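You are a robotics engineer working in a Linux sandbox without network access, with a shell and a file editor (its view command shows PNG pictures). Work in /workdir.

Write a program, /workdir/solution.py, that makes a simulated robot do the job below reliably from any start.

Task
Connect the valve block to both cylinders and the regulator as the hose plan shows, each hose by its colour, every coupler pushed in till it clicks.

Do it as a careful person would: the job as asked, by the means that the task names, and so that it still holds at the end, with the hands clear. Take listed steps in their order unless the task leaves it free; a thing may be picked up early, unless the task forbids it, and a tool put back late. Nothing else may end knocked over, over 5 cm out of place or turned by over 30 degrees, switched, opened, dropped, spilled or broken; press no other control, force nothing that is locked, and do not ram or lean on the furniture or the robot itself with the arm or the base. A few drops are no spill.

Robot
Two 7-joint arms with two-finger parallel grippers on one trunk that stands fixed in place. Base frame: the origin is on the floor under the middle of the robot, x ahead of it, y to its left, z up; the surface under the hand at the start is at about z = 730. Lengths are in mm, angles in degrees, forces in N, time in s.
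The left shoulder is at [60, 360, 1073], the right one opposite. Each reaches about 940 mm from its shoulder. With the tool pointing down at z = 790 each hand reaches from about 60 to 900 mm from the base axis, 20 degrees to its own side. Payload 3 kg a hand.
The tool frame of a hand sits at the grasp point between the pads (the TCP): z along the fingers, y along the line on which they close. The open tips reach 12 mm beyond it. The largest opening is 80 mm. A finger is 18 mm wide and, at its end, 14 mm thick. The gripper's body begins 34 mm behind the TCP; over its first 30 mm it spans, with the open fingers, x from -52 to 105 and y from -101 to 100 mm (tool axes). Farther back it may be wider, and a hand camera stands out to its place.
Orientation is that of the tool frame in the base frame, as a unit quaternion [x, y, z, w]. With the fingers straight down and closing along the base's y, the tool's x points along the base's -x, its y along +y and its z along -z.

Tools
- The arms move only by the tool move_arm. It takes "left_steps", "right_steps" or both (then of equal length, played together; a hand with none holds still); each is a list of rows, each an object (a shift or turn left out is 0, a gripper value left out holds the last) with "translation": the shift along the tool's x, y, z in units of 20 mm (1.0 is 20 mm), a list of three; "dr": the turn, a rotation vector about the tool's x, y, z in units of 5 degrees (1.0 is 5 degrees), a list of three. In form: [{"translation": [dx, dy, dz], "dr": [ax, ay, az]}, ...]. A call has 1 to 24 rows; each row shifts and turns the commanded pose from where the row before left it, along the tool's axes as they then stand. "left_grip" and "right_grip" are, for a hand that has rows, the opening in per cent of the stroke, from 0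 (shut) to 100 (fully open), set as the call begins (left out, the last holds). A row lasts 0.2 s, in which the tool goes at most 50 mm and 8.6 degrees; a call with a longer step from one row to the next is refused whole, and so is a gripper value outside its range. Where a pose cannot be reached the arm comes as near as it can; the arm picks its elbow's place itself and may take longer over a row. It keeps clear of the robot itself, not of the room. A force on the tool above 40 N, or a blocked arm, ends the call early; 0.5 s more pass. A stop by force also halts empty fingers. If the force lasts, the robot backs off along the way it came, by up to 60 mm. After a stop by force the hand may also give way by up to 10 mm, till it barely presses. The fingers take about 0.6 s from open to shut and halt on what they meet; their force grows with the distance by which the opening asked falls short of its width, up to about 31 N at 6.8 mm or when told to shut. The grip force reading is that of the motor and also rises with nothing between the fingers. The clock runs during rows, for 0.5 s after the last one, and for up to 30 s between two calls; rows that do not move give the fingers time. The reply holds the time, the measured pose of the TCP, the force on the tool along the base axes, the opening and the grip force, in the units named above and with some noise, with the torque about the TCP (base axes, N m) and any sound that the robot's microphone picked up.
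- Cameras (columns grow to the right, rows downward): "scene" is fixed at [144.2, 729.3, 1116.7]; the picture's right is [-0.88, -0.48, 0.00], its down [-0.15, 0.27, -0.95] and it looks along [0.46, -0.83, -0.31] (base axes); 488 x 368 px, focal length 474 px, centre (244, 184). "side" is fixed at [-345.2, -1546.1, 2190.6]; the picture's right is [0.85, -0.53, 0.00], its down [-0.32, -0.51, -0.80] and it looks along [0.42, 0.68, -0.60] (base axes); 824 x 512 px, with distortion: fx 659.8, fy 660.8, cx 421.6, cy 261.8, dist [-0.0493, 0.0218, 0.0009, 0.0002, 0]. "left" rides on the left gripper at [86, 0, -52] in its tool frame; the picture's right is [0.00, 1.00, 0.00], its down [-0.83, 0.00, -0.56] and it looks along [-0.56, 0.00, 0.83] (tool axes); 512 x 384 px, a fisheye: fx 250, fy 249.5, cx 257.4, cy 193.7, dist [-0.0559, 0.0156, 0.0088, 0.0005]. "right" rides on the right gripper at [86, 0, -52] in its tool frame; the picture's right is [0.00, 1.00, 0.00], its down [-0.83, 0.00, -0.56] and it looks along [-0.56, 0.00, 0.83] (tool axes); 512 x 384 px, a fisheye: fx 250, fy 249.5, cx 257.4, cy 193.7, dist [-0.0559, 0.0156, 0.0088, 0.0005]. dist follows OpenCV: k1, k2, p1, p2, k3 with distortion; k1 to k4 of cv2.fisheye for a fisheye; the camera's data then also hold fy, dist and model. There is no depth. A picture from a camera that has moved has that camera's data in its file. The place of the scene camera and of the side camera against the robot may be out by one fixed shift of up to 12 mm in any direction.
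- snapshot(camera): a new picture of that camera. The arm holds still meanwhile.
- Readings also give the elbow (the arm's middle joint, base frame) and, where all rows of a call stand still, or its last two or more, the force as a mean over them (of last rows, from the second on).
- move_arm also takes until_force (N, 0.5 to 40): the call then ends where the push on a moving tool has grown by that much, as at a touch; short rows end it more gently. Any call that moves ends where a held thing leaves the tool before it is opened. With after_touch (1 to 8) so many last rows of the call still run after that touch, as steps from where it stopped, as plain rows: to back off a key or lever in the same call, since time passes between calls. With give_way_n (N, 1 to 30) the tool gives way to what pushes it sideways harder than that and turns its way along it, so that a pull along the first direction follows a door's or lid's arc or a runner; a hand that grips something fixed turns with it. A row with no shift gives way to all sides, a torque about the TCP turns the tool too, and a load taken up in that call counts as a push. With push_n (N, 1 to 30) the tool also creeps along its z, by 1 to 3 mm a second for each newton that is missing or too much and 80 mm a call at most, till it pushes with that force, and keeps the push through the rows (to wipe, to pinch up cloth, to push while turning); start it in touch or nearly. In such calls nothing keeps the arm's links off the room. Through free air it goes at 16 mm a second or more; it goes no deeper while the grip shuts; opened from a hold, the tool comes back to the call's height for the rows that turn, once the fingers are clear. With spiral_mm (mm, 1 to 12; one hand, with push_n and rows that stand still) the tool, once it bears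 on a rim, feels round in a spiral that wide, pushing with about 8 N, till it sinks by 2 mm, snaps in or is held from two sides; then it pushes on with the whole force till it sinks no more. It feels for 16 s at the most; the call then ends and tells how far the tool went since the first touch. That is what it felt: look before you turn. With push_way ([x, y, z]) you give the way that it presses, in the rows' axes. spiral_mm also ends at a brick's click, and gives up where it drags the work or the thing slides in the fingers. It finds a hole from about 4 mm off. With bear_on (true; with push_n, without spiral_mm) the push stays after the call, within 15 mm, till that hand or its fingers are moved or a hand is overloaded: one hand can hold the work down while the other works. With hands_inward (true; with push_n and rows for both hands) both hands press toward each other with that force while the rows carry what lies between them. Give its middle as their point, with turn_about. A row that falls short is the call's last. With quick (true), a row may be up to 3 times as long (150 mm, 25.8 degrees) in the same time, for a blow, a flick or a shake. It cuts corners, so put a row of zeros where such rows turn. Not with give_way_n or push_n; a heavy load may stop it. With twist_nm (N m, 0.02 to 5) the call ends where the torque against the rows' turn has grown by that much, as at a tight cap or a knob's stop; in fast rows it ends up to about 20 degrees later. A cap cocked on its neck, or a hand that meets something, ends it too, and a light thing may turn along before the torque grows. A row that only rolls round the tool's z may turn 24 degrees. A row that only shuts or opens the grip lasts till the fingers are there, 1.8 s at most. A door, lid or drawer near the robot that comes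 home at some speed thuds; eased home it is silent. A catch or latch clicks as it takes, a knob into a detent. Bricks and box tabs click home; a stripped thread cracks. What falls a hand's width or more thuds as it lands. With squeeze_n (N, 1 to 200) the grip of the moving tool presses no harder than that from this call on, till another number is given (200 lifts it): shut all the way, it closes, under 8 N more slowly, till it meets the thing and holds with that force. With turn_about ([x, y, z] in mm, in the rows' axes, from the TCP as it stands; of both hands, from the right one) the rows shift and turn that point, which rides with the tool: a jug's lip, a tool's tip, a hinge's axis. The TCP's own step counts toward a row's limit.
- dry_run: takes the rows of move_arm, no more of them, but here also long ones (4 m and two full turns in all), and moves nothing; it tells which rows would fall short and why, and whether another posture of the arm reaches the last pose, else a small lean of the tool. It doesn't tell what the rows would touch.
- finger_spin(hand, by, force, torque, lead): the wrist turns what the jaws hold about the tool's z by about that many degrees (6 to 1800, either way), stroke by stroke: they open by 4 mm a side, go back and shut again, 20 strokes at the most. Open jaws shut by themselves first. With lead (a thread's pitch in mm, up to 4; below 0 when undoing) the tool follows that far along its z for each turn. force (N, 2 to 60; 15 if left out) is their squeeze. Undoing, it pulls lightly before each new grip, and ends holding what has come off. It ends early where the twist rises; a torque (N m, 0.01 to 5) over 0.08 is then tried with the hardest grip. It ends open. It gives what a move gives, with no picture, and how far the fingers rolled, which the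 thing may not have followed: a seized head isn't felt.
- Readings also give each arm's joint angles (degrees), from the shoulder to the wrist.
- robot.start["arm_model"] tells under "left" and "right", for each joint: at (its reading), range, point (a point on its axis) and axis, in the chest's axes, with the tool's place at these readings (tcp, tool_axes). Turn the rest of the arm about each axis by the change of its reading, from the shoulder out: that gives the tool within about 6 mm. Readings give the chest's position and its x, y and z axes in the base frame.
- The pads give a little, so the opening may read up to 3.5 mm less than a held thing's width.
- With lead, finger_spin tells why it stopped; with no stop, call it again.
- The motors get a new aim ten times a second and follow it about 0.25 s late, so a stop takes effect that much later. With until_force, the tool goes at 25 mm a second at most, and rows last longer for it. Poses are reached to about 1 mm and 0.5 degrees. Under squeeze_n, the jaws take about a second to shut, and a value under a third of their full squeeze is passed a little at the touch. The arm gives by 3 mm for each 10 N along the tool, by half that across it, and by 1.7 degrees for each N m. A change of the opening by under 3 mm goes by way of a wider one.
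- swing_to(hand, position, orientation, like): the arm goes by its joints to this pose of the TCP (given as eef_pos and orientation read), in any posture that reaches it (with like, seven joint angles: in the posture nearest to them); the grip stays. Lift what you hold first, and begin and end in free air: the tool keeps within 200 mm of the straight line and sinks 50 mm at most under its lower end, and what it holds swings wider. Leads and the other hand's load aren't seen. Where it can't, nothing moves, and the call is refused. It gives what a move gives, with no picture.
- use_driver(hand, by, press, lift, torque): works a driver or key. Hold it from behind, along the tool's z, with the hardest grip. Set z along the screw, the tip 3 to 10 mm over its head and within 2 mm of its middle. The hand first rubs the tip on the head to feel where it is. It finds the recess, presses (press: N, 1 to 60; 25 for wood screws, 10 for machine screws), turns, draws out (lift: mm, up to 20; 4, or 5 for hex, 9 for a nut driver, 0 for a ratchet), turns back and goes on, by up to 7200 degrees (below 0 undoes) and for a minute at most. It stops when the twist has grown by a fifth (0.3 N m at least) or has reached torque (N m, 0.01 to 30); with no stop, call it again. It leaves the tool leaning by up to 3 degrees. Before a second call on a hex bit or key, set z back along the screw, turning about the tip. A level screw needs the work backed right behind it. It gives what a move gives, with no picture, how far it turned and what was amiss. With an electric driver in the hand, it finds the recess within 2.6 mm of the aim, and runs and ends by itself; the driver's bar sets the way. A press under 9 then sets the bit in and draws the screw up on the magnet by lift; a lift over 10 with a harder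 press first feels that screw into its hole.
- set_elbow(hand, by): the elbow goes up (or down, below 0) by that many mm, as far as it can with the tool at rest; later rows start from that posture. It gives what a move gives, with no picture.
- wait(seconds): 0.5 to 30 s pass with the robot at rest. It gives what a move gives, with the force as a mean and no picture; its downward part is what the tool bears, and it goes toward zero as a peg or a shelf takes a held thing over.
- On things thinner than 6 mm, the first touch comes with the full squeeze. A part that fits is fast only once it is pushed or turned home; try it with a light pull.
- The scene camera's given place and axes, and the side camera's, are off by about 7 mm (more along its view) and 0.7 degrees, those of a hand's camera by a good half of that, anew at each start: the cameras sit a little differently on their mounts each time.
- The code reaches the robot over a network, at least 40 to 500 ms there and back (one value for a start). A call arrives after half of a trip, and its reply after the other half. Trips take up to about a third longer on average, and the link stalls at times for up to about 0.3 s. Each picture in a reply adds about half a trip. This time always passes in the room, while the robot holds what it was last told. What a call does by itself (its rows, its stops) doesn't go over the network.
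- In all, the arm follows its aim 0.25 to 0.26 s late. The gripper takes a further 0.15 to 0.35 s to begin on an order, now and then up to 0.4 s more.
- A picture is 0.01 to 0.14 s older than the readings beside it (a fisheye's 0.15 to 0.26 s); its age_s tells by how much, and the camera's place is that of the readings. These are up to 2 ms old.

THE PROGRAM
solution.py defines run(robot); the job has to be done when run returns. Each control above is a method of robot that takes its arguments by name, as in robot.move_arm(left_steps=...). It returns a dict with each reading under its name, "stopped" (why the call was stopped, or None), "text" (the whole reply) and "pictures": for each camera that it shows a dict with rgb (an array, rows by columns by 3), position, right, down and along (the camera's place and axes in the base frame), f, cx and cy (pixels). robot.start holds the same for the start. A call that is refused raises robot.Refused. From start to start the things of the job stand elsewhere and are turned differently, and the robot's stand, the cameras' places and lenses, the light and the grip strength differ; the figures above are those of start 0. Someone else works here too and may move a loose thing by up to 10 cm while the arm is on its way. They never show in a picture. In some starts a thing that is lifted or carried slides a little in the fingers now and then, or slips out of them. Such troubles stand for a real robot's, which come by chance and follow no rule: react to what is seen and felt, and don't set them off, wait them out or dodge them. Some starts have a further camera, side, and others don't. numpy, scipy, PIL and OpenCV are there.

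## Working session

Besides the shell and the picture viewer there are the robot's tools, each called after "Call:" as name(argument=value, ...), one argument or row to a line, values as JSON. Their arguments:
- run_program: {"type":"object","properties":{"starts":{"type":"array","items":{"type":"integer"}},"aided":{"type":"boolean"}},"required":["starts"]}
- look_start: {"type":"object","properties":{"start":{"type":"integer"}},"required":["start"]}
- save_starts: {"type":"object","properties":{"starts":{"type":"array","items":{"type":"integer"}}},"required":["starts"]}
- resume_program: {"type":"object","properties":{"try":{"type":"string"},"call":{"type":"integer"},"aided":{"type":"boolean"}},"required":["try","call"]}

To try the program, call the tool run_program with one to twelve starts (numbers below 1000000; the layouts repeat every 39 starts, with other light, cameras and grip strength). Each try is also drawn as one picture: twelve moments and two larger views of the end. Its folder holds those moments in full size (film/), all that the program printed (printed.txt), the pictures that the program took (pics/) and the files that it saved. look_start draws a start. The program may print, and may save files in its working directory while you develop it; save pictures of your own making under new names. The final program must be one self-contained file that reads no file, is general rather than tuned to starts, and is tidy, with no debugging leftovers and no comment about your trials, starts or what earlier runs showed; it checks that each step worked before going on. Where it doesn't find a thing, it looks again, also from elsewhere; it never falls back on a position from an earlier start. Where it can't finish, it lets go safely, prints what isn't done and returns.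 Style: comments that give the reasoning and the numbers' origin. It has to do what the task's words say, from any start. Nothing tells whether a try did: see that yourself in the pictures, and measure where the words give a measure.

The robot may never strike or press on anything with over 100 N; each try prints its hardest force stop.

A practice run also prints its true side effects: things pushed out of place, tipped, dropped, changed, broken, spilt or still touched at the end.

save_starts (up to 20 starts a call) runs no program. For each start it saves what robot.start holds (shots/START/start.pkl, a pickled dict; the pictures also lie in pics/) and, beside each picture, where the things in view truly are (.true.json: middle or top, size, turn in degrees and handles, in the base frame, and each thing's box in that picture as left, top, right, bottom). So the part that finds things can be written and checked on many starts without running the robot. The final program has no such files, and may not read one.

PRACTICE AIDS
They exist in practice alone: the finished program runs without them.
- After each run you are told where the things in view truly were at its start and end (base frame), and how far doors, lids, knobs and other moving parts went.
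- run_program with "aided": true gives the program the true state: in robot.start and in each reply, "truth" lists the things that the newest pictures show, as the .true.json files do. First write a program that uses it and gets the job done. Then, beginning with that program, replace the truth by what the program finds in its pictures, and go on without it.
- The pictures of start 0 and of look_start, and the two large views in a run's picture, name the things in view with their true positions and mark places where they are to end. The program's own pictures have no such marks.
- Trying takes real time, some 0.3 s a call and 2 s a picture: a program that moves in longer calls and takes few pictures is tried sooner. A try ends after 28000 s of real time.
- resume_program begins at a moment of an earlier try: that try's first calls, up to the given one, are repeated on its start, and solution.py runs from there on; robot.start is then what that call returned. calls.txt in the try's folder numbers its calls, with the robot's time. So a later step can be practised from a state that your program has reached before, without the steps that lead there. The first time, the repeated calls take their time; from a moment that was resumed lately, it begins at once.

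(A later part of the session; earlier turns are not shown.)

```bash
cd /workdir && sed -n 1,420p solution.py
```

```text
"""Connect the air hoses of a pneumatic rig as its hose plan shows.

1. The hands' cameras find the row of ports, calibrate themselves on it and read the plan.
2. The hoses are taken off their heap and laid out side by side, each in a lane of its own.
   Two that are wound round each other are parted first, and one that lies too near the rail
   to be gripped is raked out.
3. Hose by hose, both couplers are picked up and pushed into their ports till they click.
4. Every port is looked at from close by, and a coupler that stands out is pressed again.

Each step is chosen from a new survey of the table and a close look at its site. That checks
the step before it, and takes care of a hose that has slipped or has been moved.

Lengths are in mm, angles in degrees, forces in N. Nearly all geometry is in the rig frame:
its origin is on the table under the middle valve port, x runs into the ports, y to the
left, z up. A tool pose is (x, y, z, yaw, lean, roll): all angles 0 is fingers down with
the camera on the robot's side, and lean tips the fingers forward.
"""
from dataclasses import dataclass
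from itertools import islice, permutations, product

import cv2
import numpy as np
from scipy import ndimage
from scipy.optimize import least_squares
from scipy.spatial.transform import Rotation

HANDS = ("left", "right")
COLOURS = ("red", "yellow", "green", "blue", "black")

TABLE_Z = 730.0     # in the base frame, from the robot's description

# The rig's build, measured in rectified close-ups of it. Its place is found anew each time.
PORT_NAMES = ("CLAMP OUT", "CLAMP IN", "1", "2", "3", "4", "P", "FEED OUT", "FEED IN", "AIR")
PORT_Y = np.array([310.0, 190, 80, 40, 0, -40, -80, -170, -290, -405])
PORT_Z = 45.0
PORTS = np.stack([0 * PORT_Y, PORT_Y, 0 * PORT_Y + PORT_Z], -1)
RING_RADII = (5.3, 9.6)     # of the blue ring round each port
# Solid parts as (x of the front, y from, y to, top); all behind a front counts as solid.
RIG_BOXES = np.array([
    [10, -465, 405, 21],      # rail
    [0, 170, 330, 71],        # CLAMP cylinder
    [0, -110, 110, 81],       # valve block
    [0, -310, -150, 71],      # FEED cylinder
    [0, -435, -375, 96],      # regulator
    [18, -375, 170, 55],      # piston rods
    [25, -70, 70, 105],       # solenoids with their buttons
    [20, -425, -385, 125],    # the regulator's knob
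    [70, -500, 500, 345],     # wherever the plan may stand
], float)

# A coupler along its axis, from the middle of its coloured hexagon.
BODY_END, TIP_END, FERRULE_END = 13.0, 26.0, -23.0
LYING_Z = 7.5       # the height of its axis as it lies on the table
# A hose is 6 thick. Its run is a row of points from one coupler's middle to the other's.
RUN_STEP, RUN_POINTS = 5.0, 103
SPAN = RUN_STEP * (RUN_POINTS - 1)


class Unfinished(Exception):
    """The job cannot go on."""


class Setback(Exception):
    """A step didn't work out; the job goes on from a new look at the table."""


def rotation(yaw, pitch=0.0, roll=0.0):
    """Axes turned by yaw about z, with x then raised by pitch, then rolled about x."""
    return Rotation.from_euler("ZYX", [yaw, -pitch, roll], degrees=True).as_matrix()


FINGERS_DOWN = np.diag([-1.0, 1.0, -1.0])


def tool_axes(pose):
    return rotation(*pose[3:]) @ FINGERS_DOWN


def tool_pose(point, yaw=0.0, lean=0.0):
    return np.array([*point, yaw, lean, 0.0])


def shifted(pose, x=0.0, y=0.0, z=0.0):
    return pose + [x, y, z, 0, 0, 0]


def heading(yaw):
    return np.stack([np.cos(np.radians(yaw)), np.sin(np.radians(yaw))], -1)


def nearest_angle(angle, near):
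    return near + (angle - near + 180) % 360 - 180


def sample(image, uv):
    """Bilinear values of an image at a 2-D array of (column, row) places; 0 outside it."""
    return cv2.remap(image, uv.astype(np.float32), None, cv2.INTER_LINEAR)


def ramp(value, zero, one):
    return np.clip((value - zero) / (one - zero), 0, 1)


# ---------------------------------------------------------------------------- arms

class Arm:
    """One arm with its gripper and camera, moved by poses in the rig frame."""

    STROKE = 80.0
    CAMERA_PLACE = np.array([86.4, 0.0, -51.8])     # in the tool frame, by the pictures' data

    def __init__(self, robot, hand):
        self.robot, self.hand, self.reply = robot, hand, robot.start
        self.side = 1 if hand == "left" else -1
        self.shoulder = np.add(robot.start["chest position"], robot.start["arm_model"][hand]["point"][0])
        self.easy_joints = list(self.read("joint angles"))
        picture = robot.start["pictures"][hand]
        place, axes = self.base_pose()
        # The TCP reading and the camera's given place disagree by a steady millimetre or so.
        self.offset = picture["position"] - (place + axes @ self.CAMERA_PLACE)
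        self.mount_error = np.zeros(6)      # the camera's true seat: shift, rotation vector
        self.table_colour = None
        self.aim = np.zeros(6)
        self.set_rig(np.array([0.0, 0.0, TABLE_Z, 0.0]))

    def set_rig(self, rig):
        """Place the rig frame: (x, y, z, yaw) in the base frame, as this arm sees it."""
        self.rig, self.rig_axes = rig, rotation(rig[3])
        self.aim = self.pose()

    def read(self, name):
        return self.reply[f"{self.hand}_{name}"]

    def base_pose(self):
        return np.array(self.read("eef_pos")), Rotation.from_quat(self.read("orientation")).as_matrix()

    def to_base(self, pose):
        return self.rig[:3] + self.rig_axes @ pose[:3], self.rig_axes @ tool_axes(pose)

    def pose(self):
        """The measured pose, its yaw counted on from the commanded one."""
        place, axes = self.base_pose()
        turn = Rotation.from_matrix(self.rig_axes.T @ axes @ FINGERS_DOWN)
        yaw, dip, roll = turn.as_euler("ZYX", degrees=True)
        return np.r_[(place - self.rig[:3]) @ self.rig_axes, nearest_angle(yaw, self.aim[3]), -dip, roll]

    def force(self):
        return np.array(self.reply.get(f"{self.hand}_mean force", self.read("force"))) @ self.rig_axes

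    def width(self):
        return self.read("gripper_width")

    def strain(self, *poses):
        """How near its limits the arm comes in these poses: 1 at the edge of its reach.

        As dry_run tells, the wrist (250 behind the TCP) gets from 262 to 790 off the shoulder,
        with the hand turned from 145 outward to 160 inward of the line between the two.
        """
        strains = []
        for pose in poses:
            place, axes = self.to_base(pose)
            x, y, _ = place - 250 * axes[:, 2] - self.shoulder
            inward = self.side * (np.degrees(np.arctan2(y, x)) - pose[3])
            strains.append(np.linalg.norm([(np.hypot(x, y) - 522) / 254, (inward - 10) / 150], 8))
        return max(strains)

    def call(self, rows, opening=None, **options):
        if opening is not None:
            options[f"{self.hand}_grip"] = min(100 * opening / self.STROKE, 100)
        self.reply = self.robot.move_arm(**{f"{self.hand}_steps": rows}, **options)
        return self.reply

    def still(self, rows=1, **options):
        return self.call([{"translation": [0, 0, 0]}] * rows, **options)

    def travel(self, *poses, step=40.0, rest=0, **options):
        """Go through the poses by at most `step` mm a row; False if stopped or fallen short.

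        move_arm takes 24 rows of up to 50 mm and 8.6 degrees, in units of 20 mm and 5 degrees.
        """
        way = [self.aim]
        for pose in poses:
            change = pose - way[-1]
            count = max(np.linalg.norm(change[:3]) / step, np.abs(change[3:]).sum() / 8.0, 1)
            way.extend(np.linspace(way[-1], pose, int(np.ceil(count)) + 1)[1:])
        way += way[-1:] * rest
        for first in range(0, len(way) - 1, 24):
            part, rows = way[first:first + 25], []
            for before, after in zip(part, part[1:]):
                axes = tool_axes(before)
                turn = Rotation.from_matrix(axes.T @ tool_axes(after)).as_rotvec(degrees=True)
                rows.append({"translation": ((after - before)[:3] @ axes / 20).tolist(),
                             "dr": (turn / 5).tolist()})
            reply = self.call(rows, **options)
            self.aim = part[-1]
            if reply["stopped"] or "out of reach" in reply["text"]:
                self.aim = self.pose()      # the robot has given up the rest of the way
                return False
        return True

    def go(self, *poses, **options):
        """Travel in free air, and make up for it if the commanded pose has drifted."""
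        if not self.travel(*poses, **options):
            return False
        miss = np.abs(self.pose() - self.aim)
        if miss[:3].max() > 4 or miss[3:].max() > 1.2:      # more than joint friction explains
            self.aim = self.pose()
            return self.travel(poses[-1], step=10)
        return True

    def settle(self, pose):
        """Trim the commanded pose, as joint friction leaves the tool up to 3 mm off."""
        for _ in range(2):
            miss = (pose - self.pose())[:3]
            if np.linalg.norm(miss) < 1.0:
                break
            self.travel(shifted(self.aim, *(0.7 * miss)))

    def look(self):
        return View(self, self.robot.snapshot(camera=self.hand)["pictures"][self.hand])

    def reset_posture(self):
        """The elbow wanders over many moves, into postures that cost the wrist its range."""
        if abs(self.read("joint angles")[2]) < 20:
            return
        place, axes = self.to_base(self.aim)
        try:
            self.reply = self.robot.swing_to(
                hand=self.hand, position=place.tolist(), like=self.easy_joints,
                orientation=Rotation.from_matrix(axes).as_quat().tolist())
        except self.robot.Refused:
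            return
        self.aim = self.pose()


# ---------------------------------------------------------------------------- pictures

def picture_axes(picture):
    axes = np.array([picture["right"], picture["down"], picture["along"]]).T
    return Rotation.from_matrix(axes).as_matrix()


class View:
    """A picture of a hand's fisheye camera, with the means to find rig points in it."""

    FINGER_ROW = 252        # the fingers and the gripper's body fill the rows below
    LENS_RADIUS = 248       # beyond this the picture is black

    def __init__(self, arm, picture):
        self.arm, self.picture = arm, picture
        self.rgb = picture["rgb"].astype(np.float32)
        self.focal = np.array([picture["f"], picture["fy"]])
        self.middle = np.array([picture["cx"], picture["cy"]])
        self.base_axes = picture_axes(picture)
        self.place_camera(arm.rig, arm.mount_error)

    def place_camera(self, rig, mount_error):
        rig_axes = rotation(rig[3])
        place = self.picture["position"] - self.arm.offset + self.base_axes @ mount_error[:3]
        twist = Rotation.from_rotvec(mount_error[3:], degrees=True).as_matrix()
        self.place = (place - rig[:3]) @ rig_axes
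        self.axes = rig_axes.T @ self.base_axes @ twist

    def project(self, points):
        local = (points - self.place) @ self.axes
        across = np.hypot(local[..., 0], local[..., 1]) + 1e-9
        angle = np.arctan2(across, local[..., 2])
        k1, k2, k3, k4 = self.picture["dist"]
        square = angle * angle
        radius = angle * (1 + square * (k1 + square * (k2 + square * (k3 + square * k4))))
        return self.middle + self.focal * local[..., :2] * (radius / across)[..., None]

    def shows(self, uv):
        """Whether these pixels are in the picture and clear of the gripper."""
        return ((uv[..., 1] > 1) & (uv[..., 1] < self.FINGER_ROW)
                & (np.linalg.norm(uv - self.middle, axis=-1) < self.LENS_RADIUS))

    def blueness(self):
        return np.log((self.rgb[..., 2] + 8) / (self.rgb[..., 0] + 8))


# ---------------------------------------------------------------------------- the rig

def find_rig(views):
    """The rig's rough (x, y, z, yaw), from views whose frame is still the table's; or None.

    Every place at the ports' height is scored for a blue ring on a plain face; the row of
    ten ports is then slid and turned over that map.
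    """
    cell = 2.0
    xs, ys = np.arange(500, 900, cell), np.arange(-850, 750, cell)      # out to the arms' reach
    x, y = np.meshgrid(xs, ys, indexing="ij")
    points = np.stack([x, y, 0 * x + PORT_Z], -1)
    rings = np.zeros(x.shape, np.float32)
    for view in views:
        blue, uv = view.blueness(), view.project(points)
        left, up = view.project(points + [0, 1, 0]) - uv, view.project(points + [0, 0, 1]) - uv
        spokes = [a * left + b * up for a, b in heading(np.arange(0, 360, 45))]
        # 7 from a port's middle is on its ring, 15 is on the face round it.
        ring = np.mean([sample(blue, uv + 7 * spoke) for spoke in spokes], 0)
        face = np.array([sample(blue, uv + 15 * spoke) for spoke in spokes])
        rings = np.maximum(rings, ramp(ring - face.max(0), 0, 0.25) * (np.ptp(face, axis=0) < 0.4))
    rings = ndimage.maximum_filter(rings, 3)
    best, rig = 5.5, None       # more than half of the ten rings must show
    for yaw in np.arange(-20, 20.1, 0.4):
        offsets = np.round(np.outer(PORT_Y, heading(yaw + 90)) / cell).astype(int)
        score = ndimage.uniform_filter(sum(np.roll(rings, -offset, (0, 1)) for offset in offsets), 3)
        i, j = np.unravel_index(score.argmax(), score.shape)
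        if score[i, j] > best:
            best, rig = score[i, j], np.array([xs[i], ys[j], TABLE_Z, yaw])
    return rig


def find_ring(view, port):
    """The pixel at the middle of a port's ring, looked for within 14 mm; or None."""
    cell, play = 0.4, 35
    span = np.arange(-27, 27.1, cell)
    y, z = np.meshgrid(span, span)
    ray = port - view.place
    too_aslant = ray[0] < 0.35 * np.linalg.norm(ray)        # over 70 degrees off the port's axis
    if too_aslant or not view.shows(view.project(port + [0, 0, 10])):
        return None
    face = sample(view.blueness(), view.project(port + np.stack([0 * y, y, z], -1)))
    radius = np.hypot(y, z)[play:-play, play:-play]
    ring = ramp(radius, RING_RADII[0] - 0.7, RING_RADII[0] + 0.7)
    ring *= ramp(radius, RING_RADII[1] + 0.7, RING_RADII[1] - 0.7)
    match = cv2.matchTemplate(face, ring.astype(np.float32), cv2.TM_CCOEFF_NORMED)
    if match.max() < 0.6:
        return None
    row, column = ndimage.center_of_mass(np.maximum(match - 0.93 * match.max(), 0))
    return view.project(port + [0, (column - play) * cell, (row - play) * cell])


def calibrate(arm, views):
    """Fit the rig's pose and the camera's seat to the rings; False if they fit badly."""
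    for _ in range(2):      # the second round finds the rings in better rectified patches
        seen = [(view, port, find_ring(view, port)) for view in views for port in PORTS]
        seen = [item for item in seen if item[2] is not None]
        if len(seen) < 16:      # three readings to each of the ten unknowns
            return False

        def misses(values):
            for view in views:
                view.place_camera(values[:4], values[4:])
            pixels = [view.project(port) - uv for view, port, uv in seen]
            # A ring is off by some 0.15 px, the seat by some 4 mm and 0.4 degrees.
            priors = np.r_[(values[2] - TABLE_Z) / 0.1, values[4:7] / 4, values[7:] / 0.5]
            return np.r_[np.ravel(pixels) / 0.15, priors]

        fit = least_squares(misses, np.r_[arm.rig, arm.mount_error], x_scale="jac")
        fit = least_squares(misses, fit.x, loss="cauchy", f_scale=2, x_scale="jac")
        spread = np.median(np.abs(misses(fit.x)))
    if spread > 3:
        return False
    arm.mount_error = fit.x[4:]
    arm.set_rig(fit.x[:4])
    return True


# ---------------------------------------------------------------------------- colours

# What red, yellow, green and blue add to a pixel's shares of R, G and B (a third each once
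# the picture is divided by the table's colour), and what anything grey or black adds.
# Measured on the couplers; the division takes out each camera's own cast and brightness.
TINTS = np.array([[0.21, -0.11, -0.09], [0.11, 0.07, -0.17],
                  [-0.13, 0.12, 0.02], [-0.22, -0.06, 0.29]], np.float32)
GREY_TINT = np.array([-0.04, -0.01, 0.06], np.float32)
METAL = len(COLOURS)


def classify(ratio, backdrop):
    """How surely each pixel is of each of COLOURS and, last, bare metal.

    `ratio` is the picture over the table's colour, `backdrop` the brightness round about.
    Black is dark or, where it glints, a dull grey; the shadows and blurred edges that line
    the coloured things look the same and are left out.
    """
    light = ratio.mean(-1) + 0.02
    tint = (ratio + 0.02) / (3 * light[..., None]) - 1 / 3
    sizes = np.linalg.norm(TINTS, axis=1)
    along = tint @ TINTS.T / sizes
    aligned = along / (np.linalg.norm(tint, axis=-1, keepdims=True) + 1e-6)
    colours = ramp(along / sizes, 0.28, 0.55) * ramp(aligned, 0.75, 0.9)
    coloured = colours.max(-1)
    grey = ramp(tint @ GREY_TINT / (GREY_TINT @ GREY_TINT), 0.3, 0.7)
    black = ramp(ratio.max(-1) / backdrop - 0.4 * grey, 0.64, 0.46)
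    black *= 1 - cv2.dilate(coloured, np.ones((5, 5)))
    return np.dstack([colours, black, grey * (1 - coloured) * (1 - black)])


# ---------------------------------------------------------------------------- the hose plan

# The share of R, G and B that the ink of each of COLOURS takes from the paper's white.
INKS = np.array([[0.08, 0.68, 0.68], [0.0, 0.12, 0.7], [0.68, 0.24, 0.55], [0.7, 0.42, 0.0], [0.7, 0.7, 0.7]])


def read_plan(view):
    """The colour that the plan gives each port, or None if the picture doesn't tell.

    The plan draws the ports to half scale as a row of dots, 239 mm up on a board that leans
    back by 25 degrees, and a line runs down from each dot. A comb with the ports' spacing is
    moved about until all its teeth lie on ink; the lines' colours are then read under them.
    """
    paper = cv2.morphologyEx(cv2.blur(view.rgb, (3, 3)), cv2.MORPH_CLOSE, np.ones((15, 15)))
    taken = cv2.GaussianBlur(np.maximum(1 - view.rgb / (paper + 1), 0), (0, 0), 0.8)
    ink = taken.max(-1)
    places = np.stack(np.meshgrid(np.arange(100, 300, 3), np.arange(-200, 200, 2)), -1).reshape(-1, 1, 2)
    best = np.zeros(len(PORTS))
    for yaw in range(-16, 17, 2):
        dots = places + np.outer(0.505 * (PORT_Y - PORT_Y.mean()), heading(yaw + 90))
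        teeth = np.array([view.project(np.insert(dots - 0.42 * down * heading(yaw), 2, 239 - 0.91 * down, -1))
                          for down in (0, 22, 34)])
        found = np.min([sample(ink, uv) for uv in teeth], 0) * view.shows(teeth[0])
        k = np.sqrt(found).sum(-1).argmax()
        if np.sqrt(found[k]).sum() > np.sqrt(best).sum():
            best, lines = found[k], sample(taken, teeth[1:, k])
    if best.min() < 0.15:       # a tooth lies on bare paper
        return None
    upper, lower = (lines @ INKS.T / np.linalg.norm(INKS, axis=1)).argmax(-1)
    in_pairs = (np.bincount(upper, minlength=len(COLOURS)) == 2).all()
```

```bash
cd /workdir && sed -n 420,860p solution.py
```

```text
    in_pairs = (np.bincount(upper, minlength=len(COLOURS)) == 2).all()
    return upper if in_pairs and (upper == lower).all() else None


# ---------------------------------------------------------------------------- the table

# The map of the table has a cell to the millimetre; its rows run along x, its columns along y.
MAP_FROM, MAP_TO = np.array([-500, -610]), np.array([6, 545])
MAP_POINTS = np.stack(np.meshgrid(*map(np.arange, MAP_FROM, MAP_TO), [5], indexing="ij"), -1)[:, :, 0]


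def map_values(layer, points):
    """A map's values at (..., 2) rig places."""
    uv = (points - MAP_FROM)[..., ::-1].reshape(-1, points.shape[-2], 2)
    return sample(layer, uv).reshape(points.shape[:-1])


def patch(along, across, step=2.0):
    """A grid of (along, across) offsets over two ranges."""
    grids = [np.linspace(a, b, int((b - a) / step) + 1) for a, b in (along, across)]
    return np.stack(np.meshgrid(*grids), -1).reshape(-1, 2)


def laid(offsets, point, yaw):
    """The rig places of such offsets, about one or many points with their yaws."""
    point, yaw = np.asarray(point)[..., None, :], np.asarray(yaw)[..., None]
    return point + offsets[:, :1] * heading(yaw) + offsets[:, 1:] * heading(yaw + 90)


def mirrored(offsets):
    return np.vstack([offsets, offsets * [1, -1]])


def straight_run(coupler, count=RUN_POINTS):
    return coupler - RUN_STEP * np.outer(np.arange(count), [*heading(coupler[2]), 0])


class Survey:
    """The table from straight above, each cell as the nearest view shows it."""

    def __init__(self):
        self.places = []        # of the camera
        self.range = np.full(MAP_POINTS.shape[:2], np.inf)
        self.cover = np.zeros((*self.range.shape, METAL + 1), np.float32)

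    def add(self, view):
        uv = view.project(MAP_POINTS)
        shown, height = view.shows(uv), view.place[2]
        # The distance to each cell, counted longer the more aslant it is seen.
        distance = np.where(shown, ((MAP_POINTS - view.place) ** 2).sum(-1) / height, np.inf)
        rgb = sample(view.rgb, uv)
        view.arm.table_colour = np.median(rgb[distance < 2.2 * height], 0)
        ratio = np.where(shown[..., None], rgb / view.arm.table_colour, 1).astype(np.float32)
        backdrop = ndimage.percentile_filter(ratio[::4, ::4].mean(-1), 70, size=13)
        cover = classify(ratio, cv2.resize(backdrop, ratio.shape[1::-1]) + 0.01)
        nearer = distance < self.range
        self.cover[nearer], self.range[nearer] = cover[nearer], distance[nearer]
        self.places.append(view.place)

    def shows_closely(self, point):
        return any(z < 250 and np.hypot(x - point[0], y - point[1]) < 90 for x, y, z in self.places)

    def seen_over(self, port):
        """The (x, y, yaw) on the map of a plugged coupler, which is well above the table."""
        place = min(self.places, key=lambda place: np.linalg.norm(port - place) ** 2 / place[2])
        ray = port - [BODY_END, 0, 0] - place
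        return np.r_[place[:2] + ray[:2] * (5 - place[2]) / ray[2], 0]


@dataclass
class End:
    """A loose end of a hose.

    Its run is (x, y, yaw toward the tip) every RUN_STEP from the coupler's middle on.
    """
    colour: int
    run: np.ndarray
    seen: bool          # False if the coupler is hidden, and guessed from the hose's run
    far: np.ndarray = None      # where the hose's other coupler is


class Table:
    """The hoses and loose couplers that a survey shows."""

    # The look of a coupler: (offsets, weight of its colour, weight of bare metal). A perfect
    # match scores 1.65, a bare hose about 0.5.
    PATTERN = (
        (patch((-12, 12), (-7, 7)), 1.0, 0.0),                      # hexagon
        (mirrored(patch((-14, 14), (10, 14))), -0.5, 0.0),          # table beside it
        (patch((15, 19), (-10, 10)), -0.25, 0.0),                   # its front shoulder
        (patch((-19, -15), (-10, 10)), -0.25, 0.0),                 # its rear shoulder
        (patch((16, 24), (-2, 2)), 0.0, 0.15),                      # tip
        (patch((-21, -15), (-2, 2)), 0.0, 0.15),                    # ferrule
        (patch((-40, -26), (-2, 2)), 0.35, 0.0),                    # hose
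        (patch((28, 42), (-4, 4)), -0.2, 0.0),                      # no hose beyond the tip
    )

    def __init__(self, survey, plan, filled):
        self.layers = [cv2.GaussianBlur(layer, (0, 0), 0.8) for layer in cv2.split(survey.cover)]
        self.hoses = {}     # the loose ends of each colour
        for colour in np.unique(plan[~filled]):
            ports = PORTS[filled & (plan == colour)]
            couplers = self.find_couplers(colour)[:2 - len(ports)]
            ends = [End(colour, self.trace(colour, coupler), True) for coupler in couplers]
            if len(ports):
                ends = ends or [self.hidden_end(colour, self.trace(colour, survey.seen_over(ports[0])))]
                ends[0].far = ports[0, :2] - [BODY_END, 0]
            elif ends:
                ends += [self.hidden_end(colour, ends[0].run)] * (2 - len(ends))
                ends[0].far, ends[1].far = ends[1].run[0, :2], ends[0].run[0, :2]
            if ends:
                self.hoses[colour] = ends

    def likeness(self, colour, point, yaw):
        score = 0
        for offsets, own, metal in self.PATTERN:
            layer = self.layers[colour if own else METAL]
            score = score + (own or metal) * map_values(layer, laid(offsets, point, yaw)).mean(-1)
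        return score

    def find_couplers(self, colour):
        """The (x, y, yaw) where the pattern fits, best first; tried where the colour is wide."""
        width, fits = cv2.GaussianBlur(self.layers[colour], (0, 0), 5), []
        peaks = np.argwhere((width > 0.55) & (width == cv2.dilate(width, np.ones((15, 15)))))
        for peak in sorted(peaks, key=lambda peak: -width[tuple(peak)])[:10]:
            best = np.r_[peak + MAP_FROM, 0.0]
            for shift, turns in ((3.0, range(-180, 180, 12)), (1.5, range(-9, 10, 3)), (0.5, range(-3, 4))):
                shifts = shift * np.arange(-2, 3)
                tries = best + np.stack(np.meshgrid(shifts, shifts, turns), -1).reshape(-1, 3)
                scores = self.likeness(colour, tries[:, :2], tries[:, 2])
                best = tries[scores.argmax()]
            fits.append((scores.max(), best))
        kept = []
        for score, place in sorted(fits, key=lambda fit: -fit[0]):
            if score > 0.95 and all(np.linalg.norm(place[:2] - other[:2]) > 14 for other in kept):
                kept.append(place)
        return kept

    def trace(self, colour, coupler):
        """The run of a hose from its coupler's (x, y, yaw), by a beam search.

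        Other colours count for a little, which carries the search under crossing hoses.
        """
        own = cv2.GaussianBlur(self.layers[colour], (0, 0), 1.5)
        worth = np.maximum(own, 0.3 * np.max(self.layers[:METAL], 0))
        turns = np.arange(-12.0, 13, 4)     # a step's turn, down to a bend of 24 mm radius
        runs, scores = straight_run(coupler, 6)[None], np.zeros(1)
        while runs.shape[1] < RUN_POINTS:
            yaws = runs[:, -1, 2:] + turns
            points = runs[:, -1:, :2] - RUN_STEP * heading(yaws)
            totals = (scores[:, None] + map_values(worth, points) - (turns / 24) ** 2).ravel()
            states = np.dstack([points, yaws]).reshape(-1, 3)
            order = np.argsort(-totals)
            firsts = np.unique(np.round(states[order] / [1.5, 1.5, 4]), axis=0, return_index=True)[1]
            kept = order[np.sort(firsts)[:60]]
            runs, scores = np.hstack([runs[kept // len(turns)], states[kept, None]]), totals[kept]
        support = np.cumsum(map_values(own, runs[:1, :, :2])[0] - 0.15)
        run = runs[0, :max(support.argmax(), 5) + 1]
        run[:, 2] = ndimage.uniform_filter1d(run[:, 2], 5, mode="nearest")
        return run

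    @staticmethod
    def hidden_end(colour, run):
        """The far end of a run, taking the hose to go straight on where it isn't seen."""
        back = run[::-1] + [0, 0, 180]
        missing = RUN_POINTS - len(run)
        coupler = np.r_[back[0, :2] + missing * RUN_STEP * heading(back[0, 2]), back[0, 2]]
        return End(colour, np.vstack([straight_run(coupler, missing), back]), False)

    def crossings(self, end, other):
        """For each place where a hose meets another, from this end on, whether it is on top.

        The lower one's colour has the deeper gap. Black isn't told well beside a colour, so
        there the colour's gap alone decides.
        """
        def least(colour, points):
            return 0.5 if COLOURS[colour] == "black" else map_values(self.layers[colour], points[None]).min()

        run, across = end.run[6:-5, :2], self.hoses[other][0].run[6:-5, :2]
        near = np.linalg.norm(run[:, None] - across, axis=-1) < 4.5
        if not near.any():
            return []
        places = ndimage.find_objects(ndimage.label(ndimage.maximum_filter(near, 3))[0])
        return [least(end.colour, run[a]) > least(other, across[b]) for a, b in places]


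# ---------------------------------------------------------------------------- choosing a step

# A plugged hose loops out to 235 from the ports. The lanes lie beyond that, and far enough
# apart for the open fingers, which reach 27 to either side of a coupler.
LANES = (-410, -365, -320, -275, -230)
# From this far off the ports, the gripper's 202 mm bar clears any plugged coupler.
FREE_X = -145.0
# A coupler is plugged holding it 7 behind its middle, which leaves the tip free.
GRIP_BEHIND, GRIP_OPENING, PINCH_OPENING = 7.0, 26.0, 18.0

# The gripper's low points as (ahead, aside, behind the TCP), felt out against the blocks.
OUTLINE = np.vstack([np.insert(patch(ahead, aside, 7), 2, behind, 1) for ahead, aside, behind in (
    ((-18, 18), (-101, 101), 34),       # bar
    ((24, 52), (-18, 18), 44),          # bump on its back
    ((-105, -45), (-30, 30), 43),       # camera
    ((-9, 9), (-14, 14), -12),          # fingertips
)])


def table_pose(point, yaw, lean):
    """The pose in which the fingertips (12.5 beyond the TCP, 16 wide) just touch the table."""
    return tool_pose([*point, np.abs(heading(lean)) @ [12.5, 8]], yaw, lean)


def seated_pose(port, lean):
    """Where the TCP is when a coupler that was gripped on the table is home in a port."""
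    return shifted(table_pose([-BODY_END - GRIP_BEHIND, PORT_Y[port]], 0, lean), z=PORT_Z - LYING_Z)


def fits(pose, filled):
    """Whether the gripper can come down to a pose beside the rig and the plugged couplers."""
    plugs = [[FERRULE_END - BODY_END - 2, y - 9, y + 9, PORT_Z + 9] for y in PORT_Y[filled]]
    front, right, left, top = np.vstack([RIG_BOXES, *plugs]).T
    x, y, z = (pose[:3] + OUTLINE @ rotation(*pose[3:]).T).T[..., None]
    return not np.any((x > front - 4) & (y > right - 4) & (y < left + 4) & (z < top + 1))


def pulled_run(far, yaw, pull=10.0):
    """The run of a hose that is drawn straight, dragging its far end along a little."""
    return straight_run(np.r_[far + (SPAN + pull) * heading(yaw), yaw])


def bent_run(far, straight, bend):
    """The run of a plugged hose that leaves its port straight and then bends with a radius of 120."""
    arc = 120 * np.radians(abs(bend))
    yaws = 180 - bend * ramp(RUN_STEP * np.arange(RUN_POINTS), straight, straight + arc)
    return np.c_[far + RUN_STEP * np.cumsum(heading(yaws), 0), yaws][::-1]


def swing(start, finish, pivot, lift):
    """The way of a hand that lifts a hose, swings it about its far end and lays it down.

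    A lifted hose spans less, so the hand keeps nearer by a fifth of the lift.
    """
    way = np.linspace(start, finish, 4)
    before, after = (start[:2] - pivot) @ [1, 1j], (finish[:2] - pivot) @ [1, 1j]
    bearings = np.angle(before, deg=True) + np.linspace(0, np.angle(after / before, deg=True), 4)
    way[:, :2] = pivot + (np.linspace(abs(before), abs(after), 4)[:, None] - lift / 5) * heading(bearings)
    return [start, *shifted(way, z=lift), finish]


@dataclass
class Step:
    """What to do next. The hand comes down on the table at the first pose of the way."""
    cost: float
    kind: str
    colour: int
    arm: Arm
    way: list
    opening: float
    port: int = None
    lane: float = None


def cheapest(steps):
    return min(filter(None, steps), key=lambda step: step.cost, default=None)


class Planner:
    """Weighs the steps that the table allows.

    Costs only rank the steps: a clean plug is 0, a shift or rake starts at 6 to 12, and turning
    to another hose at 18. Anything under the fingers adds 1 for some 10 to 25 square mm.
    A step that was tried before costs more each time, so that another gets its turn.
    """

    def __init__(self, job, table):
        self.job, self.table, self.hoses = job, table, table.hoses
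        self.anything = np.max(table.layers, 0)
        self.others = [np.max(table.layers[:k] + table.layers[k + 1:METAL], 0) for k in range(METAL)]

    def depth(self, colour):
        return -self.hoses[colour][0].run[:, 0].mean()

    def steps_spent(self, colour):
        return sum(step.colour == colour for step in self.job.spent)

    def lay_out(self):
        """A step that brings a hose into its lane; None when all lie in theirs.

        The lanes fill from the outside in, with the uppermost and outermost hose first.
        """
        lanes = self.job.lanes
        waiting = [colour for colour in self.hoses if colour not in lanes]
        if step := cheapest(self.unwind(end, other) for colour, other in permutations(waiting, 2)
                            for end in self.hoses[colour] if self.steps_spent(colour) < 3):
            return step
        load = {colour: sum(not all(self.table.crossings(self.hoses[colour][0], other))
                            for other in waiting if other != colour) for colour in waiting}
        for colour in [*lanes, *sorted(waiting, key=lambda colour: (load[colour], -self.depth(colour)))]:
            if colour not in self.hoses or self.steps_spent(colour) >= 7:
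                continue
            lane = lanes[colour] if colour in lanes else LANES[len(lanes)]
            inmost = FREE_X if lane == LANES[-1] else lane + 25
            steps = []
            for end in self.hoses[colour]:
                if not lane - 25 < end.run[0, 0] < inmost:
                    lift = 20 if load.get(colour) else 85       # slide out from under a load
                    steps += [self.shift(end, self.lane_runs(end, lane), lift), self.rake(end, 8)]
            if not steps:
                lanes[colour] = lane
            elif step := cheapest(steps):
                step.lane = lane
                return step
        return None

    def unwind(self, end, other):
        """If an end comes out from under a hose and crosses back over it, lift it off again.

        Of the two such ends of a wound pair, the one is taken that moves away from the rig.
        """
        on_top, across = self.table.crossings(end, other), self.hoses[other][0].run
        y = np.clip(end.run[0, 1], across[:, 1].min(), across[:, 1].max())
        own, beside = (run[np.abs(run[:, 1] - y).argmin(), 0] for run in (end.run, across))
        if all(on_top) or not on_top[0] or own < beside:
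            return None
        lane = end.run[0, 0] - (own - beside) - 55      # a little over a lane's width beyond it
        return cheapest([self.shift(end, self.lane_runs(end, lane), 85), self.rake(end, 8)])

    @staticmethod
    def lane_runs(end, lane):
        """The (cost, run) that bring an end into a lane, with spares for the edge of the reach.

        The last swing should be the smaller one, as it leaves the hose straighter.
        """
        runs = []
        for short, pull in product((0, 15), (10, 60)):
            yaw = np.degrees(np.arccos(np.clip((lane + short - end.far[0]) / (SPAN + pull), -0.9, 0.9)))
            run = pulled_run(end.far, np.copysign(yaw, end.run[0, 1] - end.far[1]), pull)
            runs.append((abs(lane - end.far[0]) / 100 + short / 15 + pull / 40, run))
        return runs

    def connect(self):
        """A step toward plugging: a hose that is begun comes first, then the innermost."""
        best = None
        order = sorted(self.hoses, key=lambda colour: (len(self.hoses[colour]), self.depth(colour)))
        for rank, colour in enumerate(order):
            base = 18 * rank
            best = cheapest([best] + [self.plug(end, base) for end in self.hoses[colour]])
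            if best is None or best.cost > base + 6:
                for end in self.hoses[colour]:
                    targets = self.better_runs(end, base + 6)
                    best = cheapest([best, self.shift(end, targets, 70), self.rake(end, base + 12)])
        return best

    def area(self, layer, offsets, place):
        """The square millimetres that a layer covers in a patch about an (x, y, yaw)."""
        return 4 * map_values(layer, laid(offsets, place[:2], place[2])).sum(-1)

    def repeats(self, kind, colour, point):
        """How often this kind of step was spent on this hose, the more so at this place."""
        return sum(1 if np.linalg.norm(step.way[0][:2] - point[:2]) < 15 else 0.3
                   for step in self.job.spent if (step.kind, step.colour) == (kind, colour))

    def lies_bare(self, end, index):
        """Whether the hose shows at a point of its run, and is down on the table there."""
        point = end.run[index, :2]
        aloft = len(self.hoses[end.colour]) == 1 and np.linalg.norm(point - end.far) < 160
        return not aloft and map_values(self.table.layers[end.colour], point[None, None])[0, 0] > 0.4

    def side_of(self, end):
        """1 if this end is to go into its hose's left port, -1 for the right one."""
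        left, right = self.job.filled[self.job.plan == end.colour]
        return 1 if right or (not left and end.run[0, 1] > end.far[1]) else -1

    def plug_way(self, end, coupler):
        """The arm, poses and port for plugging an end that lies at (x, y, yaw); or None.

        The yaw is counted so that the hose forms a plain U. The valve and the regulator need
        the hand to lean back; at the cylinders it may stand upright, which reaches farther.
        """
        side, filled = self.side_of(end), self.job.filled
        port = np.flatnonzero(self.job.plan == end.colour)[::side][0]
        yaw = nearest_angle(coupler[2], 110 * side)
        for lean in (15, 6, -3):
            way = [table_pose(coupler[:2] - GRIP_BEHIND * heading(yaw), yaw, lean), seated_pose(port, lean)]
            clear = fits(way[0], filled) and (lean == 15 or fits(way[1], filled))
            if clear and (arm := self.job.arm_for(*way)):
                return arm, way, port
        return None

    def plug(self, end, cost):
        coupler, others = end.run[0], self.others[end.colour]
        in_the_way = self.area(self.anything, mirrored(patch((-16, 2), (13, 27))), coupler)
        found = end.seen and in_the_way < 45 and self.plug_way(end, coupler)
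        if not found:
            return None
        arm, way, port = found
        # On top of a hose the coupler would sit too high in the fingers.
        cost += in_the_way / 15 + self.area(others, patch((-30, 32), (-14, 14)), coupler) / 10
        if len(self.hoses[end.colour]) == 2:
            # A hose that is pushed rather than drawn along its lane buckles into the next.
            cost += max(SPAN + 45 + end.far[0] - self.side_of(end) * (PORT_Y[port] - end.far[1]), 0) / 40
        cost += 5 * self.repeats("plug", end.colour, way[0])
        return Step(cost, "plug", end.colour, arm, way, GRIP_OPENING, port=port)

    def better_runs(self, end, cost):
        """The best few (cost, run) in which an end would lie clear and could be plugged.

        The hose springs back a little, so each comes with a second run that must do as well.
        """
        side, coupler = self.side_of(end), end.run[0]
        if len(self.hoses[end.colour]) == 1:
            pairs = [[bent_run(end.far, straight, side * (bend - spring)) for spring in (0, 10)]
                     for straight, bend in product(range(40, 201, 32), range(60, 121, 15))]
        else:
            chord = np.angle((coupler[:2] - end.far) @ [1, 1j], deg=True)
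            pairs = [[pulled_run(end.far, chord + turn, pull)]
                     for turn, pull in product(range(-40, 41, 8), (10, 80, 150))]
        room = ndimage.distance_transform_edt(self.others[end.colour] < 0.5).astype(np.float32)
        tried = [step.way[-1][:2] for step in self.job.spent if step.colour == end.colour]
        options = []
        for pair in pairs:
            x, y, _ = target = pair[0][0]
            distance = np.linalg.norm(target[:2] - coupler[:2])
            if LANES[0] - 20 < x < FREE_X - 15 and abs(y + 30) < 500 and distance > 25:
                clearance = min(map_values(room, run[None, :6, :2]).min() for run in pair)
                again = sum(np.linalg.norm(pair[0][:, :2] - point, axis=1).min() < 15 for point in tried)
                options.append((cost + distance / 100 + 8 * ramp(clearance, 50, 15) + 4 * again, pair))
        good = ((cost, pair[0]) for cost, pair in sorted(options, key=lambda option: option[0])
                if all(self.plug_way(end, run[0]) for run in pair))
        return list(islice(good, 5))

    def holds(self, end):
        """The best few (cost, index in the run, opening) to take hold of an end.

        The coupler is tall enough to be gripped by fingers that rest on a neighbouring hose;
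        the hose itself needs bare table on both sides.
        """
        others, options = self.others[end.colour], []
        if end.seen:
            cost = self.area(self.anything, mirrored(patch((-9, 9), (13, 27))), end.run[0]) / 25
            cost += self.area(others, patch((-14, 14), (-10, 10)), end.run[0]) / 25
            options.append((cost, 0, GRIP_OPENING))
        for index, place in enumerate(end.run[:60]):
```

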